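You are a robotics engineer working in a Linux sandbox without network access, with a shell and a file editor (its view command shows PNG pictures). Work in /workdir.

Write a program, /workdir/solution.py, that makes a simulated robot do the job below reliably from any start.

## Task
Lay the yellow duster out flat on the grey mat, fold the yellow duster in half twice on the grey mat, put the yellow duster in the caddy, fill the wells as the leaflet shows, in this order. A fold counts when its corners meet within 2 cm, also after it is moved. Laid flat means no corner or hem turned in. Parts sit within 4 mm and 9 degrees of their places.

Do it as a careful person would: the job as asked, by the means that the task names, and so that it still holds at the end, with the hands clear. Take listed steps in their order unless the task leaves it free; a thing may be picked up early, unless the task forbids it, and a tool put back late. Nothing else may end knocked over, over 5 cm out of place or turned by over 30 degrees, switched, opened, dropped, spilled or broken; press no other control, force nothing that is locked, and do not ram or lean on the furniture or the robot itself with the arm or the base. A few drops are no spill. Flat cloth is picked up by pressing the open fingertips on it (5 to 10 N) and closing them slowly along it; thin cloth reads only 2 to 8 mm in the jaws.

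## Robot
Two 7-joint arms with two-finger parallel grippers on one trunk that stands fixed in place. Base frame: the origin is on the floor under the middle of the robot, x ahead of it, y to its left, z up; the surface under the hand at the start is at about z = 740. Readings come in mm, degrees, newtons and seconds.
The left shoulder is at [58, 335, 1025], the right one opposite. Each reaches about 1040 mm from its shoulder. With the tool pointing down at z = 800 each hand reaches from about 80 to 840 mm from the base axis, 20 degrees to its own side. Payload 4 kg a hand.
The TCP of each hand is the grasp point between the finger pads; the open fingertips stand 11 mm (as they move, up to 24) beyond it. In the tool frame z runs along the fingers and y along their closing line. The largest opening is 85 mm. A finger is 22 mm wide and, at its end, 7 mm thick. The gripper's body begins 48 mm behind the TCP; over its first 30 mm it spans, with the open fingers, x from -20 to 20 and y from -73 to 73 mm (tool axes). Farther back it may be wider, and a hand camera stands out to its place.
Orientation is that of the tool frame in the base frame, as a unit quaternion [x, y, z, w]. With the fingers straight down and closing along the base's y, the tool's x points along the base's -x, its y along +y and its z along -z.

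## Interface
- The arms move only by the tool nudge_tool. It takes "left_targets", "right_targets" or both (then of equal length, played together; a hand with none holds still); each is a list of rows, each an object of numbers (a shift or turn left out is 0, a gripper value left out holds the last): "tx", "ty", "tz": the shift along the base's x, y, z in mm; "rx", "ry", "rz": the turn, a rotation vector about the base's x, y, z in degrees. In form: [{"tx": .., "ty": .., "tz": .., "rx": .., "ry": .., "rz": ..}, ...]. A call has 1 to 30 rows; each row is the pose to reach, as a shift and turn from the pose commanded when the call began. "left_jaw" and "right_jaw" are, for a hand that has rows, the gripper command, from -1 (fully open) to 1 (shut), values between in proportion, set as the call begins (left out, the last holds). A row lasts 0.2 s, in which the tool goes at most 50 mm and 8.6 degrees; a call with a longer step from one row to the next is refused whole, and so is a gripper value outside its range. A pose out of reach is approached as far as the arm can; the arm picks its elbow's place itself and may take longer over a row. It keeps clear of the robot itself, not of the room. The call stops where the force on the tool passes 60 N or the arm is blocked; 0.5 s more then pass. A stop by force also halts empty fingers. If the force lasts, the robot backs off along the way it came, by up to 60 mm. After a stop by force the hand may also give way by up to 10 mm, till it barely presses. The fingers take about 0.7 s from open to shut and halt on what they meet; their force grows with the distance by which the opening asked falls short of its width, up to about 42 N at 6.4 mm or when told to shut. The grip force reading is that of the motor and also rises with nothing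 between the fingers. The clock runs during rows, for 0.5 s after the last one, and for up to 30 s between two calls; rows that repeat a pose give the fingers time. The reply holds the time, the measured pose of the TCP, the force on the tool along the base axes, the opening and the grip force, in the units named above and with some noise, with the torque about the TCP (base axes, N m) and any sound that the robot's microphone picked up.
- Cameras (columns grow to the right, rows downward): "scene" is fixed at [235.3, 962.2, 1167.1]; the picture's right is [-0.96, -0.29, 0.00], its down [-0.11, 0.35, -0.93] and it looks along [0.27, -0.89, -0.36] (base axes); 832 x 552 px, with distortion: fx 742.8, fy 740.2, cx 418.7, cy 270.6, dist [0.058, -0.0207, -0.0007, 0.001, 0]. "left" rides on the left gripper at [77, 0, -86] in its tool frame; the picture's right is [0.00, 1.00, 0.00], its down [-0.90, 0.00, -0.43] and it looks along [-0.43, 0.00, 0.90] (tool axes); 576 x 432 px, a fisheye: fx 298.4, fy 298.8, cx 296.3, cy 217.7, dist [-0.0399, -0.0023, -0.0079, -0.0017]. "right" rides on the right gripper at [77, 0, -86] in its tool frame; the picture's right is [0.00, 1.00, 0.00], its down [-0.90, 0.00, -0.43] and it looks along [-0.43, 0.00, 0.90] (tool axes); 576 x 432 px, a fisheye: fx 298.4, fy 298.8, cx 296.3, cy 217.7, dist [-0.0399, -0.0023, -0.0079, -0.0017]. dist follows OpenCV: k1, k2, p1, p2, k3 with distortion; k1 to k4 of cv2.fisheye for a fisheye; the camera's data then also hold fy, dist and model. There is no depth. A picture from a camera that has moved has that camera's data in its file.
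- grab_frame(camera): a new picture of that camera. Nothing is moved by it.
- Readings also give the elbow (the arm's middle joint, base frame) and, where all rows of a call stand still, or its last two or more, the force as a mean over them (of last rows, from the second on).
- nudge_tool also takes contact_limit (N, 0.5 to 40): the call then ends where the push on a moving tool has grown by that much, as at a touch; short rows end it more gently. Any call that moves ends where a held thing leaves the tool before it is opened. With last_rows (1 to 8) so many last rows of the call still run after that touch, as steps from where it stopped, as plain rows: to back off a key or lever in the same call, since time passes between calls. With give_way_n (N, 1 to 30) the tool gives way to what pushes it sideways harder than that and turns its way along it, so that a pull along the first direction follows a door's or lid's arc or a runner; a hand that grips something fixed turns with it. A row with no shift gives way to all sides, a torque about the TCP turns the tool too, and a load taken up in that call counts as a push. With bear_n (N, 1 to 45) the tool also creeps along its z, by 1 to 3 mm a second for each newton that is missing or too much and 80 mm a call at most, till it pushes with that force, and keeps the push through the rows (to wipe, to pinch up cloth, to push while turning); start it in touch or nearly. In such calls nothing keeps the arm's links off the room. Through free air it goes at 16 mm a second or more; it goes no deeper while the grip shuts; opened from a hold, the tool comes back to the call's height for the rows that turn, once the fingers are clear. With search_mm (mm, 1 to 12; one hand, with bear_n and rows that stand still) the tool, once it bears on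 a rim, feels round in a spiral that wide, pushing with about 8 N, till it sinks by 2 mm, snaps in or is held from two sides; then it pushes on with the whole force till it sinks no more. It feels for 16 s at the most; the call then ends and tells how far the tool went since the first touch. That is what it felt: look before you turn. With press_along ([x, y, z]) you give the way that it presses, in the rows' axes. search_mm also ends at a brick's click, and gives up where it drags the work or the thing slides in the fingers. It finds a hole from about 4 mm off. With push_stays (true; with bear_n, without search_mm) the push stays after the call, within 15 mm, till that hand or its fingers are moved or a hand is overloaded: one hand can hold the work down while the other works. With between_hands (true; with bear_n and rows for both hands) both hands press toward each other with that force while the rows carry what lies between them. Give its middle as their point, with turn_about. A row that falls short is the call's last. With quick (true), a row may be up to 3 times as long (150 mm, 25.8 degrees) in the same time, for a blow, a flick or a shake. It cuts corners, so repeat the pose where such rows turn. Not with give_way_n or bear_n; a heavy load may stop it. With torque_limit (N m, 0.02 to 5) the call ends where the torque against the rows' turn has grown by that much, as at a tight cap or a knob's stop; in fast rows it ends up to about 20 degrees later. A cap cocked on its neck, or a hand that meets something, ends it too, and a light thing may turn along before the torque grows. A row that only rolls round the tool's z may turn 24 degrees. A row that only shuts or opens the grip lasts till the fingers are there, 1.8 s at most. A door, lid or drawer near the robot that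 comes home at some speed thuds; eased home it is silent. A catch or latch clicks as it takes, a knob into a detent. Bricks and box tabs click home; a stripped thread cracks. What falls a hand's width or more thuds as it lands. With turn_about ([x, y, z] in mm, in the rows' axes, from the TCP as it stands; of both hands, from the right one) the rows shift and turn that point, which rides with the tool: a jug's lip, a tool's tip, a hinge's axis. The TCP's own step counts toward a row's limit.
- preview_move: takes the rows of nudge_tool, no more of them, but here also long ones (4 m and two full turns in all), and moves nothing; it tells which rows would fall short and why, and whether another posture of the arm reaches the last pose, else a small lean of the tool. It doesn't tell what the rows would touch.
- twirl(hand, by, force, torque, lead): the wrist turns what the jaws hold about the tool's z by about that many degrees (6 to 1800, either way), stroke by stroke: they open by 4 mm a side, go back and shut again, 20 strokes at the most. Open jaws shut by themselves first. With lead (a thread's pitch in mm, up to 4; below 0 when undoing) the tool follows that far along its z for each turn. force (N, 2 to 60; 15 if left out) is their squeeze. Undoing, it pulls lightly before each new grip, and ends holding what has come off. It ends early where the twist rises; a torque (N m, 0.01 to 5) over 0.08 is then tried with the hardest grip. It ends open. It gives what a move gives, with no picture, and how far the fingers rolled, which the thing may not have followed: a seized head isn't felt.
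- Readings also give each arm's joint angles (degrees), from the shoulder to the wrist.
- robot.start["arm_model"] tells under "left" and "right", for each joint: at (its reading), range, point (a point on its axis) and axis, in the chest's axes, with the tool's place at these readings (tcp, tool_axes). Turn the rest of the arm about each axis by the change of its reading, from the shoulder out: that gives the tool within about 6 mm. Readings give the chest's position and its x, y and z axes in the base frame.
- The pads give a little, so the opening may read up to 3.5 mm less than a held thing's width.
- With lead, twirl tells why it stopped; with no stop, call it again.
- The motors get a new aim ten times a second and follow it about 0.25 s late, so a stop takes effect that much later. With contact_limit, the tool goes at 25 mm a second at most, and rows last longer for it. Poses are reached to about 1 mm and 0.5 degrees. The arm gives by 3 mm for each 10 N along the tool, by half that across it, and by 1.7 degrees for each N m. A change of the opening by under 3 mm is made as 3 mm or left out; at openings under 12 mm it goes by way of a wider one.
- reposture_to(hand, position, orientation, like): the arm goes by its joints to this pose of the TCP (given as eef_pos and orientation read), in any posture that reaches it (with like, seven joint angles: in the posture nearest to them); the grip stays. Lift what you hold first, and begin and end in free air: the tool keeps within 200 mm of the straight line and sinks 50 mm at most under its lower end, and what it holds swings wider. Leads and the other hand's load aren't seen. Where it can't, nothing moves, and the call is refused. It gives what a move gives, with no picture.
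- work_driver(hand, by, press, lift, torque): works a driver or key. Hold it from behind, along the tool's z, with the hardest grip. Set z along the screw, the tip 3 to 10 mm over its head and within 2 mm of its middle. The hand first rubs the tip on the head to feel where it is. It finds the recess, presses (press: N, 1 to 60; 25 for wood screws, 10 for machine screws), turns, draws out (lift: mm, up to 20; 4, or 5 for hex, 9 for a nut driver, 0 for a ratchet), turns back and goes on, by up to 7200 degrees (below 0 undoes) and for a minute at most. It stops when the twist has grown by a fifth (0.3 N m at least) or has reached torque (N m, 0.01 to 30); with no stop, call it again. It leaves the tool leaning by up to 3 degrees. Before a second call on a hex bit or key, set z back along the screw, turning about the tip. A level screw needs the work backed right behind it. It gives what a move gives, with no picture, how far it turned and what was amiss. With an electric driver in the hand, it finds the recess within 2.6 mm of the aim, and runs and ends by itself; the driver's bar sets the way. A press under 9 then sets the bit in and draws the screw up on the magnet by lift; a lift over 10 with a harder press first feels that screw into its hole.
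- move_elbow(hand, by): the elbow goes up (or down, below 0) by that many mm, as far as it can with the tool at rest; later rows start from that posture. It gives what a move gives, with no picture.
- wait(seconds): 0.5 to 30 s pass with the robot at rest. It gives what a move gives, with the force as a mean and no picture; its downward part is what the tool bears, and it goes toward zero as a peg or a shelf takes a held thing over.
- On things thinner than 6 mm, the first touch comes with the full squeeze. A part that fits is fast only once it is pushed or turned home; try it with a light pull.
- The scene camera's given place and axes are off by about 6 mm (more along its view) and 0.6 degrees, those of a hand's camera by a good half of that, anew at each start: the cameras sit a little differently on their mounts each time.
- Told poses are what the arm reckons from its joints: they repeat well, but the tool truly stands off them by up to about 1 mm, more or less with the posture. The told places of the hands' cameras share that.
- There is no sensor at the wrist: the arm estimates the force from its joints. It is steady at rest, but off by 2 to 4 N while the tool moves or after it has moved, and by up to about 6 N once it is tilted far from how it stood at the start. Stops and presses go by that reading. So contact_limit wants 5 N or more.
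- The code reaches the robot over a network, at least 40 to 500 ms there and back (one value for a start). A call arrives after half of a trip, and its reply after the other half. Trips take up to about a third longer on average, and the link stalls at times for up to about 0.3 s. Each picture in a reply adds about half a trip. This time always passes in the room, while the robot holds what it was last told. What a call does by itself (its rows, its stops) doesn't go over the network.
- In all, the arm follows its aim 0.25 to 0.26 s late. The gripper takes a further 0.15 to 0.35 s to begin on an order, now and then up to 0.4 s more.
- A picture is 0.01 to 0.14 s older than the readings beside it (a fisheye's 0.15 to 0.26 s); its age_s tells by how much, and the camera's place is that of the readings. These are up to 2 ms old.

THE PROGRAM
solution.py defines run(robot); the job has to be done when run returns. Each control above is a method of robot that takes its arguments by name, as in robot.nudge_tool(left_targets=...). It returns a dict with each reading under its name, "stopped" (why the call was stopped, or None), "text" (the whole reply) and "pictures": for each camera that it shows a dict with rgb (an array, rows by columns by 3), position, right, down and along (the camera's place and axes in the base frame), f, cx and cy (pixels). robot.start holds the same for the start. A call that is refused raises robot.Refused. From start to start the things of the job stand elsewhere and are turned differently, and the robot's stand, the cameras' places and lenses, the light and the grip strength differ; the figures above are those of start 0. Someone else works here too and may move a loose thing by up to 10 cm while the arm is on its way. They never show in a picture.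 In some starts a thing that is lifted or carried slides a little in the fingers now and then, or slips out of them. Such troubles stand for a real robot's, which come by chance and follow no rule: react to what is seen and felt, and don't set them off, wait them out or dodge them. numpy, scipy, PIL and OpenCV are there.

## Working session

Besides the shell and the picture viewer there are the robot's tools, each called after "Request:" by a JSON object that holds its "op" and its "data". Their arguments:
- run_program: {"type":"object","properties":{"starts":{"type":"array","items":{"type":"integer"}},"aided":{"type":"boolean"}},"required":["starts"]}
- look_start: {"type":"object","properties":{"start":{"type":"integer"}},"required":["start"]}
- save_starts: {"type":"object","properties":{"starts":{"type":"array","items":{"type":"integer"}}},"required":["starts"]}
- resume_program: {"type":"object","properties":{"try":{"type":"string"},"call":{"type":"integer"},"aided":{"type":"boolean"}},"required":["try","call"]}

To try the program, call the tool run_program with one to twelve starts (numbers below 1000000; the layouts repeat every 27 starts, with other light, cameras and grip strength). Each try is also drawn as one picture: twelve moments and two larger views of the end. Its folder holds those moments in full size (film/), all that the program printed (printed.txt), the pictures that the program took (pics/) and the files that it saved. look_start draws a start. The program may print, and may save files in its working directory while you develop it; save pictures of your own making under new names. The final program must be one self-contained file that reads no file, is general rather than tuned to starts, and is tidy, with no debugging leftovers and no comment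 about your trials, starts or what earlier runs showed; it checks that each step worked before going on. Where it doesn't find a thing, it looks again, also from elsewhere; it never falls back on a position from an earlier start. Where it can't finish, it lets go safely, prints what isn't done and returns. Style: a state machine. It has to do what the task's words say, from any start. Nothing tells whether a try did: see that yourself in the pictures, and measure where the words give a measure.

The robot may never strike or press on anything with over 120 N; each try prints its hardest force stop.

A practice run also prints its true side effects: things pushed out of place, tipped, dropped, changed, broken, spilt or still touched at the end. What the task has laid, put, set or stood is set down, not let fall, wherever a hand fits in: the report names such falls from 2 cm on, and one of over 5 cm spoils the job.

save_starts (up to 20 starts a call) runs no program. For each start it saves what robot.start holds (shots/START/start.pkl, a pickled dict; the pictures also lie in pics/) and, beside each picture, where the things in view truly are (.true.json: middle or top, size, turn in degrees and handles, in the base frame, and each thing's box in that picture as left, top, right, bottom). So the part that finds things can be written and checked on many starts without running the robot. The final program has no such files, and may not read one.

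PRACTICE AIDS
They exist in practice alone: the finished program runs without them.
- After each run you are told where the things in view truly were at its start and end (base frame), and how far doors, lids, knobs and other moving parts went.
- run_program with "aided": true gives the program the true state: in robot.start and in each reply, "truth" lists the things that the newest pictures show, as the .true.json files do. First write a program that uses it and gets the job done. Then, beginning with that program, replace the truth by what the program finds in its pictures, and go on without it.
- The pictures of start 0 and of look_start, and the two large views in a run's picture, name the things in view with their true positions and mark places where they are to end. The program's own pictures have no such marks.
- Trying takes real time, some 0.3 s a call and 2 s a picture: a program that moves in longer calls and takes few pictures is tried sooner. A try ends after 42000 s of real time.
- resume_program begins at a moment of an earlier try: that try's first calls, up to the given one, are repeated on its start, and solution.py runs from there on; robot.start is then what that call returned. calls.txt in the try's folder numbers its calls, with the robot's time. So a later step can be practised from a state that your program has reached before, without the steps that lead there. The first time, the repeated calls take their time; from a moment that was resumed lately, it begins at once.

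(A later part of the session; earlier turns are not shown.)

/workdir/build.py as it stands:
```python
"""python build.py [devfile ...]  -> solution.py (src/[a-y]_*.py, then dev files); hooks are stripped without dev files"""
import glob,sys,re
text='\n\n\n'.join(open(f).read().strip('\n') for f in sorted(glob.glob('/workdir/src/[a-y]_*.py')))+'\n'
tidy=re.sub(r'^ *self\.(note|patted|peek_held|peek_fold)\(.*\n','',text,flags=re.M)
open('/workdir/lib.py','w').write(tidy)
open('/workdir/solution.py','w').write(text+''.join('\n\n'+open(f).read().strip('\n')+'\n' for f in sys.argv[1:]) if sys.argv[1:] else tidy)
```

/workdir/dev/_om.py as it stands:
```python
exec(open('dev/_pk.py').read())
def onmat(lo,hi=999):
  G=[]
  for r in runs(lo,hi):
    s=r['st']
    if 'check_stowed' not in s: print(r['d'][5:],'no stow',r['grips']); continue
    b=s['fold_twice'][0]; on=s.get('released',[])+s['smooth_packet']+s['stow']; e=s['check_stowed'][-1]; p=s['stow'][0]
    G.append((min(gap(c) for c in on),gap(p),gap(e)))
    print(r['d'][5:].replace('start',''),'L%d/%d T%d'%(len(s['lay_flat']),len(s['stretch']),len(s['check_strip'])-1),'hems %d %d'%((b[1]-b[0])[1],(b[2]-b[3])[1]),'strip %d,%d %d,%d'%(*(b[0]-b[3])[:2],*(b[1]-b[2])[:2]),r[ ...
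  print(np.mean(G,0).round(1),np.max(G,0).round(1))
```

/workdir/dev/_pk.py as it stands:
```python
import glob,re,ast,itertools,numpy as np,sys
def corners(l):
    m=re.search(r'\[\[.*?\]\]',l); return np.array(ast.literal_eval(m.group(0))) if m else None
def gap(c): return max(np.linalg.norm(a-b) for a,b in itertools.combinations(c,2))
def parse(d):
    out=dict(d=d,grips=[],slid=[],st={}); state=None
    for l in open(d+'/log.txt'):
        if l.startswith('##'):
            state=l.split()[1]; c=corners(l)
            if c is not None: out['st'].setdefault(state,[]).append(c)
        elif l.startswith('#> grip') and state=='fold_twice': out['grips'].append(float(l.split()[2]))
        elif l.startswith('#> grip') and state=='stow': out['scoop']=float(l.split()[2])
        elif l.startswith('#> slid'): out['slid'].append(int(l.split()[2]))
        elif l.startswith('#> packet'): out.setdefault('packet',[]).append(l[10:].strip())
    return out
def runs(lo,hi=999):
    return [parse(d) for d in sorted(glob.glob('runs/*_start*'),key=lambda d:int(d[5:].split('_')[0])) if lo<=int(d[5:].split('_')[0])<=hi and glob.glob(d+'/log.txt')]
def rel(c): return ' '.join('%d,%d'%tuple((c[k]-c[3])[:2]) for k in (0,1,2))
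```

Request:
{"op": "run_program", "data": {"starts": [818,819,820,821,822,823,824,825,826,827,828,829], "aided": true}}

```text
start 818: the program ran to its end; ended at 449 s after 214 calls; force stops 0; side effects: none; picture: runs/139_start818/film.png
truly, at the start (base frame, mm): yellow duster middle [806.0, -322.0, 741.0], its own corners [[1006.0, -413.0, 741.0], [899.0, -130.0, 742.0], [618.0, -243.0, 741.0], [726.0, -499.0, 765.0]], 100% lying open; grey mat top [632.0, -6.0, 744.0], turned -91.0 degrees; caddy top [561.0, 310.0, 746.0], turned -87.0 degrees; caddy middle [610.0, 313.0, 755.0], turned -87.0 degrees; silver paint bottle middle [665.0, 536.0, 783.0], turned -173.0 degrees; gold paint bottle middle [767.0, 496.0, 783.0], turned -158.0 degrees; black paint bottle middle [643.0, 587.0, 783.0], turned 135.0 degrees; white glue bottle middle [618.0, 492.0, 792.0], turned -92.0 degrees; red paint dauber middle [442.0, 541.0, 751.0], turned 89.0 degrees; blue paint dauber middle [574.0, 434.0, 751.0], turned -114.0 degrees; green paint dauber middle [720.0, 442.0, 766.0], turned -137.0 degrees; orange paint dauber middle [553.0, 528.0, 776.0], turned -152.0 degrees; grey mat middle [632.0, -6.0, 742.0], turned -91.0 degrees; bottle board middle [623.0, 524.0, 743.0], turned -87.0 degrees
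truly, at the end (base frame, mm): yellow duster middle [559.0, 316.0, 749.0], its own corners [[631.0, 238.0, 747.0], [632.0, 244.0, 749.0], [630.0, 247.0, 755.0], [627.0, 249.0, 747.0]], 27% lying open; grey mat top [633.0, -6.0, 744.0], turned -91.0 degrees; caddy top [561.0, 310.0, 746.0], turned -87.0 degrees; caddy middle [610.0, 313.0, 755.0], turned -87.0 degrees; silver paint bottle middle [665.0, 536.0, 783.0], turned -173.0 degrees; gold paint bottle middle [767.0, 496.0, 783.0], turned -158.0 degrees; black paint bottle middle [643.0, 587.0, 783.0], turned 135.0 degrees; white glue bottle middle [618.0, 492.0, 792.0], turned -92.0 degrees; red paint dauber middle [442.0, 541.0, 751.0], turned 89.0 degrees; blue paint dauber middle [574.0, 434.0, 751.0], turned -114.0 degrees; green paint dauber middle [720.0, 442.0, 766.0], turned -137.0 degrees; orange paint dauber middle [553.0, 528.0, 776.0], turned -152.0 degrees; bottle board middle [623.0, 524.0, 743.0], turned -87.0 degrees; grey mat middle [633.0, -6.0, 742.0], turned -91.0 degrees; caddy leaflet middle [973.0, 221.0, 873.0], turned -102.0 degrees

start 819: the program ran to its end; ended at 359 s after 189 calls; force stops 0; side effects: none; picture: runs/139_start819/film.png
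truly, at the start (base frame, mm): yellow duster middle [714.0, -508.0, 741.0], its own corners [[901.0, -626.0, 741.0], [831.0, -332.0, 742.0], [535.0, -398.0, 741.0], [627.0, -639.0, 768.0]], 100% lying open; grey mat top [588.0, -142.0, 744.0], turned -90.0 degrees; caddy top [539.0, 159.0, 746.0], turned -90.0 degrees; caddy middle [588.0, 159.0, 755.0], turned -90.0 degrees; silver paint bottle middle [627.0, 378.0, 783.0], turned 75.0 degrees; gold paint bottle middle [518.0, 357.0, 783.0], turned -142.0 degrees; black paint bottle middle [614.0, 430.0, 783.0], turned 176.0 degrees; white glue bottle middle [695.0, 343.0, 792.0], turned 29.0 degrees; red paint dauber middle [422.0, 399.0, 751.0], turned 85.0 degrees; blue paint dauber middle [469.0, 442.0, 776.0], turned 94.0 degrees; green paint dauber middle [737.0, 434.0, 770.0], turned 46.0 degrees; orange paint dauber middle [625.0, 327.0, 776.0], turned -13.0 degrees; grey mat middle [588.0, -142.0, 742.0], turned -90.0 degrees; bottle board middle [598.0, 376.0, 743.0], turned -99.0 degrees
truly, at the end (base frame, mm): yellow duster middle [538.0, 166.0, 749.0], its own corners [[609.0, 87.0, 748.0], [606.0, 94.0, 754.0], [605.0, 95.0, 755.0], [606.0, 95.0, 747.0]], 26% lying open; grey mat top [588.0, -142.0, 744.0], turned -90.0 degrees; caddy top [539.0, 159.0, 746.0], turned -90.0 degrees; caddy middle [588.0, 159.0, 755.0], turned -90.0 degrees; silver paint bottle middle [627.0, 378.0, 783.0], turned 75.0 degrees; gold paint bottle middle [518.0, 357.0, 783.0], turned -142.0 degrees; black paint bottle middle [614.0, 430.0, 783.0], turned 176.0 degrees; white glue bottle middle [695.0, 343.0, 792.0], turned 29.0 degrees; red paint dauber middle [422.0, 399.0, 751.0], turned 85.0 degrees; blue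 paint dauber middle [469.0, 442.0, 776.0], turned 94.0 degrees; green paint dauber middle [737.0, 434.0, 770.0], turned 46.0 degrees; orange paint dauber middle [625.0, 327.0, 776.0], turned -13.0 degrees; bottle board middle [598.0, 376.0, 743.0], turned -99.0 degrees; caddy leaflet middle [903.0, 185.0, 873.0], turned -90.0 degrees; grey mat middle [588.0, -142.0, 742.0], turned -90.0 degrees

start 820: the program ran to its end; ended at 421 s after 206 calls; force stops 0; side effects: none; picture: runs/139_start820/film.png
truly, at the start (base frame, mm): yellow duster middle [681.0, -390.0, 741.0], its own corners [[900.0, -426.0, 741.0], [719.0, -182.0, 742.0], [473.0, -359.0, 741.0], [657.0, -495.0, 749.0]], 100% lying open; grey mat top [497.0, -66.0, 744.0], turned -87.0 degrees; caddy top [411.0, 263.0, 746.0], turned -96.0 degrees; caddy middle [460.0, 258.0, 755.0], turned -96.0 degrees; silver paint bottle middle [453.0, 573.0, 755.0], turned -3.0 degrees; gold paint bottle middle [533.0, 435.0, 783.0], turned -100.0 degrees; black paint bottle middle [560.0, 504.0, 783.0], turned -108.0 degrees; white glue bottle middle [701.0, 447.0, 757.0], turned -94.0 degrees; red paint dauber middle [385.0, 460.0, 776.0], turned -145.0 degrees; blue paint dauber middle [322.0, 512.0, 770.0], turned -168.0 degrees; green paint dauber middle [361.0, 417.0, 776.0], turned -72.0 degrees; orange paint dauber middle [383.0, 521.0, 776.0], turned 82.0 degrees; grey mat middle [497.0, -66.0, 742.0], turned -87.0 degrees; bottle board middle [480.0, 470.0, 743.0], turned -90.0 degrees
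truly, at the end (base frame, mm): yellow duster middle [412.0, 269.0, 750.0], its own corners [[473.0, 182.0, 748.0], [477.0, 190.0, 750.0], [474.0, 192.0, 756.0], [471.0, 192.0, 747.0]], 27% lying open; grey mat top [497.0, -66.0, 744.0], turned -87.0 degrees; caddy top [411.0, 263.0, 746.0], turned -96.0 degrees; caddy middle [460.0, 258.0, 755.0], turned -96.0 degrees; silver paint bottle middle [453.0, 573.0, 755.0], turned -3.0 degrees; gold paint bottle middle [533.0, 435.0, 783.0], turned -100.0 degrees; black paint bottle middle [560.0, 504.0, 783.0], turned -108.0 degrees; white glue bottle middle [701.0, 447.0, 757.0], turned -94.0 degrees; red paint dauber middle [385.0, 460.0, 776.0], turned -145.0 degrees; blue paint dauber middle [322.0, 512.0, 770.0], turned -168.0 degrees; green paint dauber middle [361.0, 417.0, 776.0], turned -72.0 degrees; orange paint dauber middle [383.0, 521.0, 776.0], turned 82.0 degrees; bottle board middle [480.0, 470.0, 743.0], turned -90.0 degrees; grey mat middle [497.0, -66.0, 742.0], turned -87.0 degrees; caddy leaflet middle [819.0, 188.0, 873.0], turned -84.0 degrees

start 821: the program ran to its end; ended at 385 s after 204 calls; force stops 0; side effects: none; picture: runs/139_start821/film.png
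truly, at the start (base frame, mm): yellow duster middle [735.0, -456.0, 741.0], its own corners [[940.0, -536.0, 741.0], [815.0, -261.0, 742.0], [538.0, -385.0, 741.0], [680.0, -540.0, 749.0]], 98% lying open; grey mat top [595.0, -100.0, 744.0], turned -86.0 degrees; caddy top [531.0, 220.0, 746.0], turned -90.0 degrees; caddy middle [580.0, 220.0, 755.0], turned -90.0 degrees; silver paint bottle middle [399.0, 395.0, 755.0], turned -94.0 degrees; gold paint bottle middle [690.0, 477.0, 783.0], turned -159.0 degrees; black paint bottle middle [715.0, 368.0, 783.0], turned -123.0 degrees; white glue bottle middle [648.0, 558.0, 757.0], turned -7.0 degrees; red paint dauber middle [423.0, 445.0, 770.0], turned -60.0 degrees; blue paint dauber middle [628.0, 443.0, 776.0], turned 170.0 degrees; green paint dauber middle [520.0, 338.0, 769.0], turned 103.0 degrees; orange paint dauber middle [580.0, 337.0, 770.0], turned 56.0 degrees; grey mat middle [595.0, -100.0, 742.0], turned -86.0 degrees; bottle board middle [595.0, 422.0, 743.0], turned -93.0 degrees; caddy leaflet middle [908.0, 171.0, 873.0], turned -87.0 degrees
truly, at the end (base frame, mm): yellow duster middle [530.0, 223.0, 749.0], its own corners [[602.0, 145.0, 748.0], [595.0, 150.0, 749.0], [596.0, 150.0, 755.0], [597.0, 150.0, 747.0]], 26% lying open; grey mat top [595.0, -101.0, 744.0], turned -86.0 degrees; caddy top [531.0, 220.0, 746.0], turned -90.0 degrees; caddy middle [580.0, 220.0, 755.0], turned -90.0 degrees; silver paint bottle middle [399.0, 395.0, 755.0], turned -94.0 degrees; gold paint bottle middle [690.0, 477.0, 783.0], turned -159.0 degrees; black paint bottle middle [715.0, 368.0, 783.0], turned -123.0 degrees; white glue bottle middle [648.0, 558.0, 757.0], turned -7.0 degrees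; red paint dauber middle [423.0, 445.0, 770.0], turned -60.0 degrees; blue paint dauber middle [628.0, 443.0, 776.0], turned 170.0 degrees; green paint dauber middle [511.0, 339.0, 769.0], turned 112.0 degrees; orange paint dauber middle [580.0, 337.0, 770.0], turned 56.0 degrees; bottle board middle [595.0, 422.0, 743.0], turned -93.0 degrees; caddy leaflet middle [908.0, 171.0, 873.0], turned -87.0 degrees; grey mat middle [595.0, -101.0, 742.0], turned -86.0 degrees

start 822: the program ran to its end; ended at 374 s after 203 calls; force stops 0; side effects: none; picture: runs/139_start822/film.png
truly, at the start (base frame, mm): yellow duster middle [648.0, -307.0, 741.0], its own corners [[828.0, -436.0, 741.0], [778.0, -138.0, 742.0], [478.0, -182.0, 745.0], [528.0, -480.0, 741.0]], 100% lying open; grey mat top [490.0, -22.0, 744.0], turned -88.0 degrees; caddy top [446.0, 322.0, 746.0], turned -93.0 degrees; caddy middle [495.0, 319.0, 755.0], turned -93.0 degrees; silver paint bottle middle [366.0, 499.0, 783.0], turned -55.0 degrees; gold paint bottle middle [452.0, 579.0, 783.0], turned -13.0 degrees; black paint bottle middle [551.0, 499.0, 783.0], turned -14.0 degrees; white glue bottle middle [679.0, 522.0, 772.0], turned 68.0 degrees; red paint dauber middle [583.0, 583.0, 776.0], turned -178.0 degrees; blue paint dauber middle [338.0, 558.0, 776.0], turned 150.0 degrees; green paint dauber middle [390.0, 635.0, 751.0], turned -176.0 degrees; orange paint dauber middle [429.0, 528.0, 776.0], turned -91.0 degrees; grey mat middle [490.0, -22.0, 742.0], turned -88.0 degrees; bottle board middle [468.0, 527.0, 743.0], turned -87.0 degrees; caddy leaflet middle [807.0, 350.0, 873.0], turned -86.0 degrees
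truly, at the end (base frame, mm): yellow duster middle [448.0, 322.0, 749.0], its own corners [[517.0, 242.0, 748.0], [515.0, 245.0, 749.0], [517.0, 253.0, 755.0], [513.0, 249.0, 747.0]], 27% lying open; grey mat top [489.0, -24.0, 744.0], turned -89.0 degrees; caddy top [446.0, 322.0, 746.0], turned -93.0 degrees; caddy middle [495.0, 319.0, 755.0], turned -93.0 degrees; silver paint bottle middle [366.0, 499.0, 783.0], turned -55.0 degrees; gold paint bottle middle [452.0, 579.0, 783.0], turned -13.0 degrees; black paint bottle middle [551.0, 499.0, 783.0], turned -14.0 degrees; white glue bottle middle [679.0, 522.0, 772.0], turned 68.0 degrees; red paint dauber middle [583.0, 583.0, 776.0], turned -178.0 degrees; blue paint dauber middle [338.0, 558.0, 776.0], turned 150.0 degrees; green paint dauber middle [390.0, 635.0, 751.0], turned -176.0 degrees; orange paint dauber middle [429.0, 528.0, 776.0], turned -91.0 degrees; bottle board middle [468.0, 527.0, 743.0], turned -87.0 degrees; caddy leaflet middle [807.0, 350.0, 873.0], turned -86.0 degrees; grey mat middle [489.0, -24.0, 742.0], turned -89.0 degrees

start 823: the program ran to its end; ended at 332 s after 176 calls; force stops 0; side effects: none; picture: runs/139_start823/film.png
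truly, at the start (base frame, mm): yellow duster middle [786.0, -355.0, 740.0], its own corners [[957.0, -493.0, 739.0], [923.0, -192.0, 742.0], [622.0, -225.0, 741.0], [667.0, -494.0, 704.0]], 100% lying open; grey mat top [592.0, -7.0, 744.0], turned -94.0 degrees; caddy top [560.0, 335.0, 746.0], turned -90.0 degrees; caddy middle [609.0, 335.0, 755.0], turned -90.0 degrees; silver paint bottle middle [532.0, 494.0, 783.0], turned 15.0 degrees; gold paint bottle middle [663.0, 577.0, 783.0], turned 151.0 degrees; black paint bottle middle [592.0, 584.0, 783.0], turned -35.0 degrees; white glue bottle middle [680.0, 496.0, 792.0], turned -94.0 degrees; red paint dauber middle [523.0, 599.0, 776.0], turned 40.0 degrees; blue paint dauber middle [754.0, 498.0, 751.0], turned 88.0 degrees; green paint dauber middle [609.0, 486.0, 776.0], turned 121.0 degrees; orange paint dauber middle [456.0, 556.0, 776.0], turned -38.0 degrees; grey mat middle [592.0, -7.0, 742.0], turned -94.0 degrees
truly, at the end (base frame, mm): yellow duster middle [559.0, 338.0, 749.0], its own corners [[630.0, 258.0, 748.0], [626.0, 263.0, 749.0], [623.0, 263.0, 755.0], [627.0, 267.0, 747.0]], 26% lying open; grey mat top [592.0, -7.0, 744.0], turned -94.0 degrees; caddy top [560.0, 335.0, 746.0], turned -90.0 degrees; caddy middle [609.0, 335.0, 755.0], turned -90.0 degrees; silver paint bottle middle [532.0, 494.0, 783.0], turned 15.0 degrees; gold paint bottle middle [663.0, 577.0, 783.0], turned 151.0 degrees; black paint bottle middle [592.0, 584.0, 783.0], turned -35.0 degrees; white glue bottle middle [680.0, 496.0, 792.0], turned -94.0 degrees; red paint dauber middle [523.0, 599.0, 776.0], turned 40.0 degrees; blue paint dauber middle [754.0, 498.0, 751.0], turned 88.0 degrees; green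 paint dauber middle [609.0, 486.0, 776.0], turned 121.0 degrees; orange paint dauber middle [456.0, 556.0, 776.0], turned -38.0 degrees; bottle board middle [577.0, 536.0, 743.0], turned -94.0 degrees; caddy leaflet middle [924.0, 304.0, 873.0], turned -92.0 degrees; grey mat middle [592.0, -7.0, 742.0], turned -94.0 degrees

start 824: the program ran to its end; ended at 332 s after 181 calls; force stops 0; side effects: none; picture: runs/139_start824/film.png
truly, at the start (base frame, mm): yellow duster middle [827.0, -426.0, 741.0], its own corners [[1011.0, -545.0, 741.0], [949.0, -252.0, 742.0], [651.0, -309.0, 741.0], [714.0, -597.0, 732.0]], 100% lying open; grey mat top [641.0, -110.0, 744.0], turned -87.0 degrees; caddy top [577.0, 206.0, 746.0], turned -90.0 degrees; caddy middle [626.0, 206.0, 755.0], turned -90.0 degrees; silver paint bottle middle [556.0, 329.0, 773.0], turned 21.0 degrees; gold paint bottle middle [720.0, 382.0, 783.0], turned -38.0 degrees; black paint bottle middle [487.0, 478.0, 783.0], turned 78.0 degrees; white glue bottle middle [847.0, 419.0, 757.0], turned 83.0 degrees; red paint dauber middle [684.0, 515.0, 751.0], turned 179.0 degrees; blue paint dauber middle [531.0, 432.0, 776.0], turned -104.0 degrees; green paint dauber middle [641.0, 515.0, 751.0], turned 1.0 degrees; orange paint dauber middle [612.0, 366.0, 776.0], turned -115.0 degrees; bottle board middle [630.0, 420.0, 743.0], turned -90.0 degrees; grey mat middle [641.0, -110.0, 742.0], turned -87.0 degrees
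truly, at the end (base frame, mm): yellow duster middle [575.0, 208.0, 749.0], its own corners [[647.0, 128.0, 747.0], [637.0, 132.0, 749.0], [638.0, 136.0, 757.0], [643.0, 135.0, 747.0]], 26% lying open; grey mat top [641.0, -110.0, 744.0], turned -87.0 degrees; caddy top [577.0, 206.0, 746.0], turned -90.0 degrees; caddy middle [626.0, 206.0, 755.0], turned -90.0 degrees; silver paint bottle middle [556.0, 329.0, 773.0], turned 22.0 degrees; gold paint bottle middle [720.0, 382.0, 783.0], turned -38.0 degrees; black paint bottle middle [487.0, 478.0, 783.0], turned 78.0 degrees; white glue bottle middle [847.0, 419.0, 757.0], turned 83.0 degrees; red paint dauber middle [684.0, 515.0, 751.0], turned 179.0 degrees; blue paint dauber middle [531.0, 432.0, 776.0], turned -104.0 degrees; green paint dauber middle [641.0, 515.0, 751.0], turned 1.0 degrees; orange paint dauber middle [612.0, 366.0, 776.0], turned -115.0 degrees; bottle board middle [630.0, 420.0, 743.0], turned -90.0 degrees; caddy leaflet middle [976.0, 243.0, 873.0], turned -97.0 degrees; grey mat middle [641.0, -110.0, 742.0], turned -87.0 degrees

start 825: the program ran to its end; ended at 397 s after 206 calls; force stops 0; side effects: none; picture: runs/139_start825/film.png
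truly, at the start (base frame, mm): yellow duster middle [539.0, -368.0, 741.0], its own corners [[748.0, -438.0, 741.0], [611.0, -168.0, 745.0], [339.0, -302.0, 741.0], [476.0, -543.0, 709.0]], 100% lying open; grey mat top [432.0, -71.0, 744.0], turned -90.0 degrees; caddy top [392.0, 263.0, 746.0], turned -91.0 degrees; caddy middle [441.0, 262.0, 755.0], turned -91.0 degrees; silver paint bottle middle [409.0, 580.0, 755.0], turned -2.0 degrees; gold paint bottle middle [552.0, 576.0, 755.0], turned -5.0 degrees; black paint bottle middle [471.0, 589.0, 755.0], turned 178.0 degrees; white glue bottle middle [524.0, 471.0, 792.0], turned -59.0 degrees; red paint dauber middle [610.0, 406.0, 751.0], turned 89.0 degrees; blue paint dauber middle [447.0, 476.0, 776.0], turned -124.0 degrees; green paint dauber middle [341.0, 441.0, 776.0], turned 83.0 degrees; orange paint dauber middle [302.0, 582.0, 751.0], turned -178.0 degrees; bottle board middle [430.0, 470.0, 743.0], turned -90.0 degrees; grey mat middle [432.0, -71.0, 742.0], turned -90.0 degrees; caddy leaflet middle [761.0, 240.0, 873.0], turned -87.0 degrees
truly, at the end (base frame, mm): yellow duster middle [388.0, 270.0, 749.0], its own corners [[452.0, 186.0, 748.0], [456.0, 194.0, 750.0], [453.0, 195.0, 756.0], [451.0, 195.0, 747.0]], 26% lying open; grey mat top [432.0, -71.0, 744.0], turned -90.0 degrees; caddy top [392.0, 263.0, 746.0], turned -91.0 degrees; caddy middle [441.0, 262.0, 755.0], turned -91.0 degrees; silver paint bottle middle [409.0, 580.0, 755.0], turned -2.0 degrees; gold paint bottle middle [552.0, 576.0, 755.0], turned -5.0 degrees; black paint bottle middle [471.0, 589.0, 755.0], turned 178.0 degrees; white glue bottle middle [524.0, 471.0, 792.0], turned -59.0 degrees; red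 paint dauber middle [610.0, 406.0, 751.0], turned 89.0 degrees; blue paint dauber middle [447.0, 476.0, 776.0], turned -124.0 degrees; green paint dauber middle [341.0, 441.0, 776.0], turned 83.0 degrees; orange paint dauber middle [302.0, 582.0, 751.0], turned -178.0 degrees; bottle board middle [430.0, 470.0, 743.0], turned -90.0 degrees; caddy leaflet middle [761.0, 240.0, 873.0], turned -87.0 degrees; grey mat middle [432.0, -71.0, 742.0], turned -90.0 degrees

start 826: the program ran to its end; ended at 383 s after 206 calls; force stops 0; side effects: none; picture: runs/139_start826/film.png
truly, at the start (base frame, mm): yellow duster middle [748.0, -341.0, 741.0], its own corners [[926.0, -468.0, 741.0], [873.0, -170.0, 742.0], [576.0, -224.0, 741.0], [635.0, -499.0, 765.0]], 100% lying open; grey mat top [533.0, -19.0, 744.0], turned -92.0 degrees; caddy top [503.0, 311.0, 746.0], turned -91.0 degrees; caddy middle [552.0, 310.0, 755.0], turned -91.0 degrees; silver paint bottle middle [565.0, 488.0, 783.0], turned -90.0 degrees; gold paint bottle middle [420.0, 543.0, 783.0], turned -97.0 degrees; black paint bottle middle [724.0, 488.0, 755.0], turned -90.0 degrees; white glue bottle middle [438.0, 489.0, 792.0], turned -126.0 degrees; red paint dauber middle [587.0, 552.0, 776.0], turned -175.0 degrees; blue paint dauber middle [709.0, 578.0, 751.0], turned 90.0 degrees; green paint dauber middle [372.0, 499.0, 770.0], turned 180.0 degrees; orange paint dauber middle [509.0, 615.0, 751.0], turned 179.0 degrees; bottle board middle [530.0, 520.0, 743.0], turned -90.0 degrees; grey mat middle [533.0, -19.0, 742.0], turned -92.0 degrees; caddy leaflet middle [873.0, 272.0, 873.0], turned -79.0 degrees
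truly, at the end (base frame, mm): yellow duster middle [503.0, 316.0, 749.0], its own corners [[572.0, 235.0, 748.0], [570.0, 244.0, 749.0], [569.0, 243.0, 756.0], [567.0, 240.0, 747.0]], 26% lying open; grey mat top [533.0, -19.0, 744.0], turned -92.0 degrees; caddy top [503.0, 311.0, 746.0], turned -91.0 degrees; caddy middle [552.0, 310.0, 755.0], turned -91.0 degrees; silver paint bottle middle [565.0, 488.0, 783.0], turned -90.0 degrees; gold paint bottle middle [420.0, 543.0, 783.0], turned -97.0 degrees; black paint bottle middle [724.0, 488.0, 755.0], turned -90.0 degrees; white glue bottle middle [438.0, 489.0, 792.0], turned -126.0 degrees; red paint dauber middle [587.0, 552.0, 776.0], turned -175.0 degrees; blue paint dauber middle [709.0, 578.0, 751.0], turned 90.0 degrees; green paint dauber middle [372.0, 499.0, 770.0], turned 180.0 degrees; orange paint dauber middle [509.0, 615.0, 751.0], turned 179.0 degrees; bottle board middle [530.0, 520.0, 743.0], turned -90.0 degrees; caddy leaflet middle [873.0, 272.0, 873.0], turned -79.0 degrees; grey mat middle [533.0, -19.0, 742.0], turned -92.0 degrees

start 827: the program ran to its end; ended at 334 s after 177 calls; force stops 0; side effects: none; picture: runs/139_start827/film.png
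truly, at the start (base frame, mm): yellow duster middle [662.0, -500.0, 741.0], its own corners [[869.0, -579.0, 741.0], [741.0, -304.0, 742.0], [465.0, -428.0, 741.0], [604.0, -600.0, 746.0]], 100% lying open; grey mat top [495.0, -170.0, 744.0], turned -88.0 degrees; caddy top [431.0, 170.0, 746.0], turned -90.0 degrees; caddy middle [480.0, 170.0, 755.0], turned -90.0 degrees; silver paint bottle middle [516.0, 360.0, 783.0], turned -82.0 degrees; gold paint bottle middle [576.0, 432.0, 783.0], turned -82.0 degrees; black paint bottle middle [488.0, 415.0, 783.0], turned 65.0 degrees; white glue bottle middle [672.0, 373.0, 757.0], turned -59.0 degrees; red paint dauber middle [415.0, 364.0, 776.0], turned -47.0 degrees; blue paint dauber middle [368.0, 405.0, 776.0], turned -82.0 degrees; green paint dauber middle [338.0, 359.0, 776.0], turned -118.0 degrees; orange paint dauber middle [382.0, 318.0, 776.0], turned -78.0 degrees; bottle board middle [477.0, 387.0, 743.0], turned -82.0 degrees; grey mat middle [495.0, -170.0, 742.0], turned -88.0 degrees; caddy leaflet middle [803.0, 181.0, 873.0], turned -88.0 degrees
truly, at the end (base frame, mm): yellow duster middle [429.0, 173.0, 749.0], its own corners [[500.0, 93.0, 747.0], [498.0, 99.0, 749.0], [495.0, 101.0, 754.0], [493.0, 101.0, 747.0]], 26% lying open; grey mat top [496.0, -170.0, 744.0], turned -88.0 degrees; caddy top [431.0, 170.0, 746.0], turned -90.0 degrees; caddy middle [480.0, 170.0, 755.0], turned -90.0 degrees; silver paint bottle middle [516.0, 360.0, 783.0], turned -82.0 degrees; gold paint bottle middle [576.0, 432.0, 783.0], turned -82.0 degrees; black paint bottle middle [488.0, 415.0, 783.0], turned 65.0 degrees; white glue bottle middle [672.0, 373.0, 757.0], turned -59.0 degrees;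 red paint dauber middle [415.0, 364.0, 776.0], turned -47.0 degrees; blue paint dauber middle [368.0, 405.0, 776.0], turned -82.0 degrees; green paint dauber middle [338.0, 359.0, 776.0], turned -118.0 degrees; orange paint dauber middle [382.0, 318.0, 776.0], turned -78.0 degrees; bottle board middle [477.0, 387.0, 743.0], turned -82.0 degrees; caddy leaflet middle [803.0, 181.0, 873.0], turned -88.0 degrees; grey mat middle [496.0, -170.0, 742.0], turned -88.0 degrees

start 828: the program ran to its end; ended at 359 s after 192 calls; force stops 0; side effects: none; picture: runs/139_start828/film.png
truly, at the start (base frame, mm): yellow duster middle [758.0, -410.0, 741.0], its own corners [[964.0, -493.0, 741.0], [844.0, -215.0, 742.0], [563.0, -330.0, 741.0], [687.0, -599.0, 760.0]], 100% lying open; grey mat top [533.0, -101.0, 744.0], turned -90.0 degrees; caddy top [504.0, 211.0, 746.0], turned -87.0 degrees; caddy middle [553.0, 214.0, 755.0], turned -87.0 degrees; silver paint bottle middle [551.0, 393.0, 783.0], turned -1.0 degrees; gold paint bottle middle [638.0, 469.0, 783.0], turned 7.0 degrees; black paint bottle middle [491.0, 468.0, 783.0], turned 94.0 degrees; white glue bottle middle [620.0, 376.0, 792.0], turned -90.0 degrees; red paint dauber middle [536.0, 446.0, 776.0], turned -110.0 degrees; blue paint dauber middle [432.0, 436.0, 776.0], turned -72.0 degrees; green paint dauber middle [698.0, 368.0, 751.0], turned 93.0 degrees; orange paint dauber middle [379.0, 495.0, 770.0], turned -16.0 degrees; bottle board middle [515.0, 409.0, 743.0], turned -90.0 degrees; grey mat middle [533.0, -101.0, 742.0], turned -90.0 degrees; caddy leaflet middle [854.0, 270.0, 873.0], turned -92.0 degrees
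truly, at the end (base frame, mm): yellow duster middle [502.0, 212.0, 749.0], its own corners [[579.0, 138.0, 747.0], [573.0, 143.0, 749.0], [572.0, 143.0, 753.0], [574.0, 145.0, 747.0]], 26% lying open; grey mat top [534.0, -101.0, 744.0], turned -90.0 degrees; caddy top [504.0, 211.0, 746.0], turned -87.0 degrees; caddy middle [553.0, 214.0, 755.0], turned -87.0 degrees; silver paint bottle middle [551.0, 393.0, 783.0], turned -1.0 degrees; gold paint bottle middle [638.0, 469.0, 783.0], turned 7.0 degrees; black paint bottle middle [491.0, 468.0, 783.0], turned 94.0 degrees; white glue bottle middle [620.0, 376.0, 792.0], turned -90.0 degrees; red paint dauber middle [536.0, 446.0, 776.0], turned -110.0 degrees; blue paint dauber middle [432.0, 436.0, 776.0], turned -72.0 degrees; green paint dauber middle [698.0, 368.0, 751.0], turned 93.0 degrees; orange paint dauber middle [379.0, 495.0, 770.0], turned -16.0 degrees; bottle board middle [515.0, 409.0, 743.0], turned -90.0 degrees; caddy leaflet middle [854.0, 270.0, 873.0], turned -92.0 degrees; grey mat middle [534.0, -101.0, 742.0], turned -90.0 degrees

start 829: the program ran to its end; ended at 482 s after 221 calls; force stops 0; side effects: none; picture: runs/139_start829/film.png
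truly, at the start (base frame, mm): yellow duster middle [697.0, -361.0, 740.0], its own corners [[893.0, -460.0, 741.0], [796.0, -174.0, 742.0], [508.0, -271.0, 741.0], [620.0, -461.0, 753.0]], 99% lying open; grey mat top [545.0, -10.0, 744.0], turned -91.0 degrees; caddy top [478.0, 308.0, 746.0], turned -91.0 degrees; caddy middle [527.0, 307.0, 755.0], turned -91.0 degrees; silver paint bottle middle [575.0, 460.0, 783.0], turned -141.0 degrees; gold paint bottle middle [688.0, 628.0, 755.0], turned -18.0 degrees; black paint bottle middle [490.0, 525.0, 783.0], turned 73.0 degrees; white glue bottle middle [737.0, 480.0, 757.0], turned 94.0 degrees; red paint dauber middle [538.0, 434.0, 751.0], turned 64.0 degrees; blue paint dauber middle [425.0, 527.0, 776.0], turned -22.0 degrees; green paint dauber middle [632.0, 546.0, 776.0], turned -180.0 degrees; orange paint dauber middle [345.0, 501.0, 751.0], turned -89.0 degrees; bottle board middle [530.0, 520.0, 743.0], turned -90.0 degrees; grey mat middle [545.0, -10.0, 742.0], turned -91.0 degrees; caddy leaflet middle [865.0, 366.0, 873.0], turned -96.0 degrees
truly, at the end (base frame, mm): yellow duster middle [479.0, 309.0, 749.0], its own corners [[554.0, 233.0, 747.0], [547.0, 236.0, 749.0], [549.0, 239.0, 756.0], [545.0, 238.0, 747.0]], 26% lying open; grey mat top [545.0, -10.0, 744.0], turned -91.0 degrees; caddy top [478.0, 308.0, 746.0], turned -91.0 degrees; caddy middle [527.0, 307.0, 755.0], turned -91.0 degrees; silver paint bottle middle [575.0, 460.0, 783.0], turned -141.0 degrees; gold paint bottle middle [688.0, 628.0, 755.0], turned -18.0 degrees; black paint bottle middle [490.0, 525.0, 783.0], turned 73.0 degrees; white glue bottle middle [737.0, 480.0, 757.0], turned 94.0 degrees; red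 paint dauber middle [538.0, 434.0, 751.0], turned 64.0 degrees; blue paint dauber middle [425.0, 527.0, 776.0], turned -22.0 degrees; green paint dauber middle [632.0, 546.0, 776.0], turned -180.0 degrees; orange paint dauber middle [345.0, 501.0, 751.0], turned -89.0 degrees; bottle board middle [530.0, 520.0, 743.0], turned -90.0 degrees; caddy leaflet middle [865.0, 366.0, 873.0], turned -96.0 degrees; grey mat middle [545.0, -10.0, 742.0], turned -91.0 degrees
```

```bash
cd /workdir; python -c "exec(open('dev/_om.py').read()); onmat(139,139)"; grep -h "^!!" runs/139_*/log.txt; grep "^##\|^#>" runs/139_start821/log.txt | cut -c1-120 | head -20
```

```text
139_818 L1/2 T2 hems 300 292 strip -2,-13 0,-5 [3.9] | rel -1,-17 2,-11 2,-2 | pat -1,-19 2,-16 2,-9 z10 | end 4,-11 5,-5 3,-2 | best 19 pat 19 end 12
139_822 L1/2 T1 hems 300 295 strip 0,-8 -1,-3 [4.0] | rel 0,-10 -3,-11 1,4 | pat 0,-10 -4,-11 2,4 z10 | end 4,-7 2,-4 5,4 | best 18 pat 18 end 13
139_825 L1/2 T1 hems 300 292 strip -2,-13 1,-5 [3.6] | rel -1,-16 3,-9 2,-1 | pat -1,-17 3,-15 2,-9 z12 | end 1,-9 5,-1 2,0 | best 17 pat 17 end 12
139_823 L1/2 T0 hems 300 291 strip 0,-14 3,-5 [3.2] | rel 0,-16 -3,-14 -4,-8 | pat 0,-16 -3,-14 -6,-13 z9 | end 4,-9 -1,-4 -4,-5 | best 17 pat 17 end 11
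139_827 L1/2 T0 hems 302 295 strip 6,-9 -2,-2 [3.2] | rel 7,-10 4,-7 3,2 | pat 6,-11 3,-10 1,-5 z8 | end 7,-8 5,-2 2,0 | best 13 pat 13 end 12
139_819 L1/2 T1 hems 299 294 strip 0,-10 1,-5 [3.4] | rel 0,-12 -4,-6 -3,2 | pat 0,-13 -3,-8 -3,-6 z9 | end 3,-8 0,-1 -1,0 | best 13 pat 13 end 11
139_826 L1/2 T2 hems 299 299 strip 3,-4 0,-4 [3.2] | rel 3,-7 4,3 4,7 | pat 3,-7 4,1 3,2 z10 | end 5,-4 3,5 2,3 | best 13 pat 13 end 11
139_821 L1/2 T2 hems 299 294 strip 1,-8 -1,-3 [4.1] | rel 2,-10 -5,-4 -3,6 | pat 2,-10 -5,-5 -4,-3 z9 | end 5,-6 -2,0 -1,0 | best 13 pat 13 end 11
139_824 L1/2 T0 hems 296 293 strip 0,-7 1,-4 [3.3] | rel 1,-8 -14,-10 -5,1 | pat 2,-9 -13,-11 -6,-4 z8 | end 4,-7 -6,-3 -5,1 | best 17 pat 17 end 16
139_828 L1/2 T1 hems 299 296 strip 2,-9 -2,-6 [9.4] | rel 2,-11 -1,-5 -3,-4 | pat 1,-13 -2,-9 -3,-9 z6 | end 6,-7 -1,-2 -2,-2 | best 12 pat 13 end 11
139_820 L1/2 T2 hems 300 295 strip 0,-10 2,-5 [2.9] | rel 0,-14 5,-6 1,1 | pat 0,-14 5,-7 2,-5 z10 | end 2,-10 6,-2 3,0 | best 14 pat 14 end 13
139_829 L1/2 T2 hems 300 297 strip 3,-7 0,-4 [2.2] | rel 4,-10 -4,-12 -3,5 | pat 6,-8 3,-15 4,-7 z10 | end 9,-5 2,-2 4,1 | best 15 pat 15 end 12
[15.1 15.2 12.1] [19.  19.  15.7]
## survey 0 [[314, -459, -3], [208, -176, -2], [-77, -280, -3], [54, -445, 5]] top 10 open 0.98
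## find_duster 11 [[317, -458, -3], [210, -175, -2], [-75, -281, -3], [57, -445, 5]] top 10 open 0.98
## clear_corners 13 [[317, -458, -3], [210, -175, -2], [-75, -281, -3], [57, -445, 5]] top 10 open 0.98
## lay_flat 13 [[317, -458, -3], [210, -175, -2], [-75, -281, -3], [57, -445, 5]] top 10 open 0.98
## check_flat 36 [[169, -108, 1], [148, 156, 1], [-129, 183, 26], [-134, -104, 1]] top 27 open 0.90
#> [270. 296. 296. 300.] [14. 28. 15.  2.] 0.824
## stretch 43 [[169, -108, 1], [148, 156, 1], [-129, 183, 26], [-134, -104, 1]] top 27 open 0.90
## check_flat 48 [[155, -168, 1], [140, 132, 3], [-158, 127, 8], [-147, -173, 1]] top 8 open 1.00
#> [298. 301. 299. 298.] [10.  2.  3.  8.] 0.952
## stretch 55 [[155, -168, 1], [140, 132, 3], [-158, 127, 8], [-147, -173, 1]] top 8 open 1.00
## check_flat 60 [[161, -152, 1], [149, 148, 3], [-151, 144, 4], [-141, -156, 1]] top 4 open 1.00
#> [296. 300. 299. 300.] [11.  3.  2.  7.] 0.951
## fold_once 67 [[161, -152, 1], [149, 148, 3], [-151, 144, 4], [-141, -156, 1]] top 4 open 1.00
#> crease [ 7.5 -4. ] 1.9 1.9
## check_strip 93 [[-10, -150, 2], [-13, 150, 4], [-10, 151, 1], [-17, -143, 1]] top 16 open 0.52
#> strip 0 -3.1 6
## check_strip 108 [[-18, -154, 1], [-11, 146, 5], [-10, 151, 1], [-17, -143, 1]] top 16 open 0.52
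#> strip 0 -6.6 -3
## check_strip 123 [[-15, -151, 1], [-11, 148, 4], [-10, 151, 1], [-16, -143, 1]] top 16 open 0.52
#> strip 0 -4.4 0
```

```bash
cd /workdir; python build.py; mkdir -p dev/src_140; cp src/*.py dev/src_140/; cp solution.py dev/solution_140.py; python -m pyflakes solution.py 2>&1 | head; grep -n "open(\|pickle\|truth\|note(\|peek\|patted\|^import\|^from" solution.py | head -20; grep -n "#" solution.py | grep -v "^[0-9]*:# -----" | head; head -12 solution.py
```

```text
python3.13: No module named pyflakes
6:import itertools
7:import time
8:from dataclasses import dataclass
10:import cv2
11:import numpy as np
12:from scipy.ndimage import gaussian_filter1d
13:from scipy.optimize import least_squares
14:from scipy.spatial.transform import Rotation
792:# In the order of the leaflet's steps and wells.
"""Lay out and fold the duster, put it in the caddy, then fill the caddy's wells.

Units are mm, degrees and newtons, in the robot's base frame unless a Frame is named.
A pose is a pair: the place of the TCP and the tool's rotation matrix.
"""
import itertools
import time
from dataclasses import dataclass

import cv2
import numpy as np
from scipy.ndimage import gaussian_filter1d
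```

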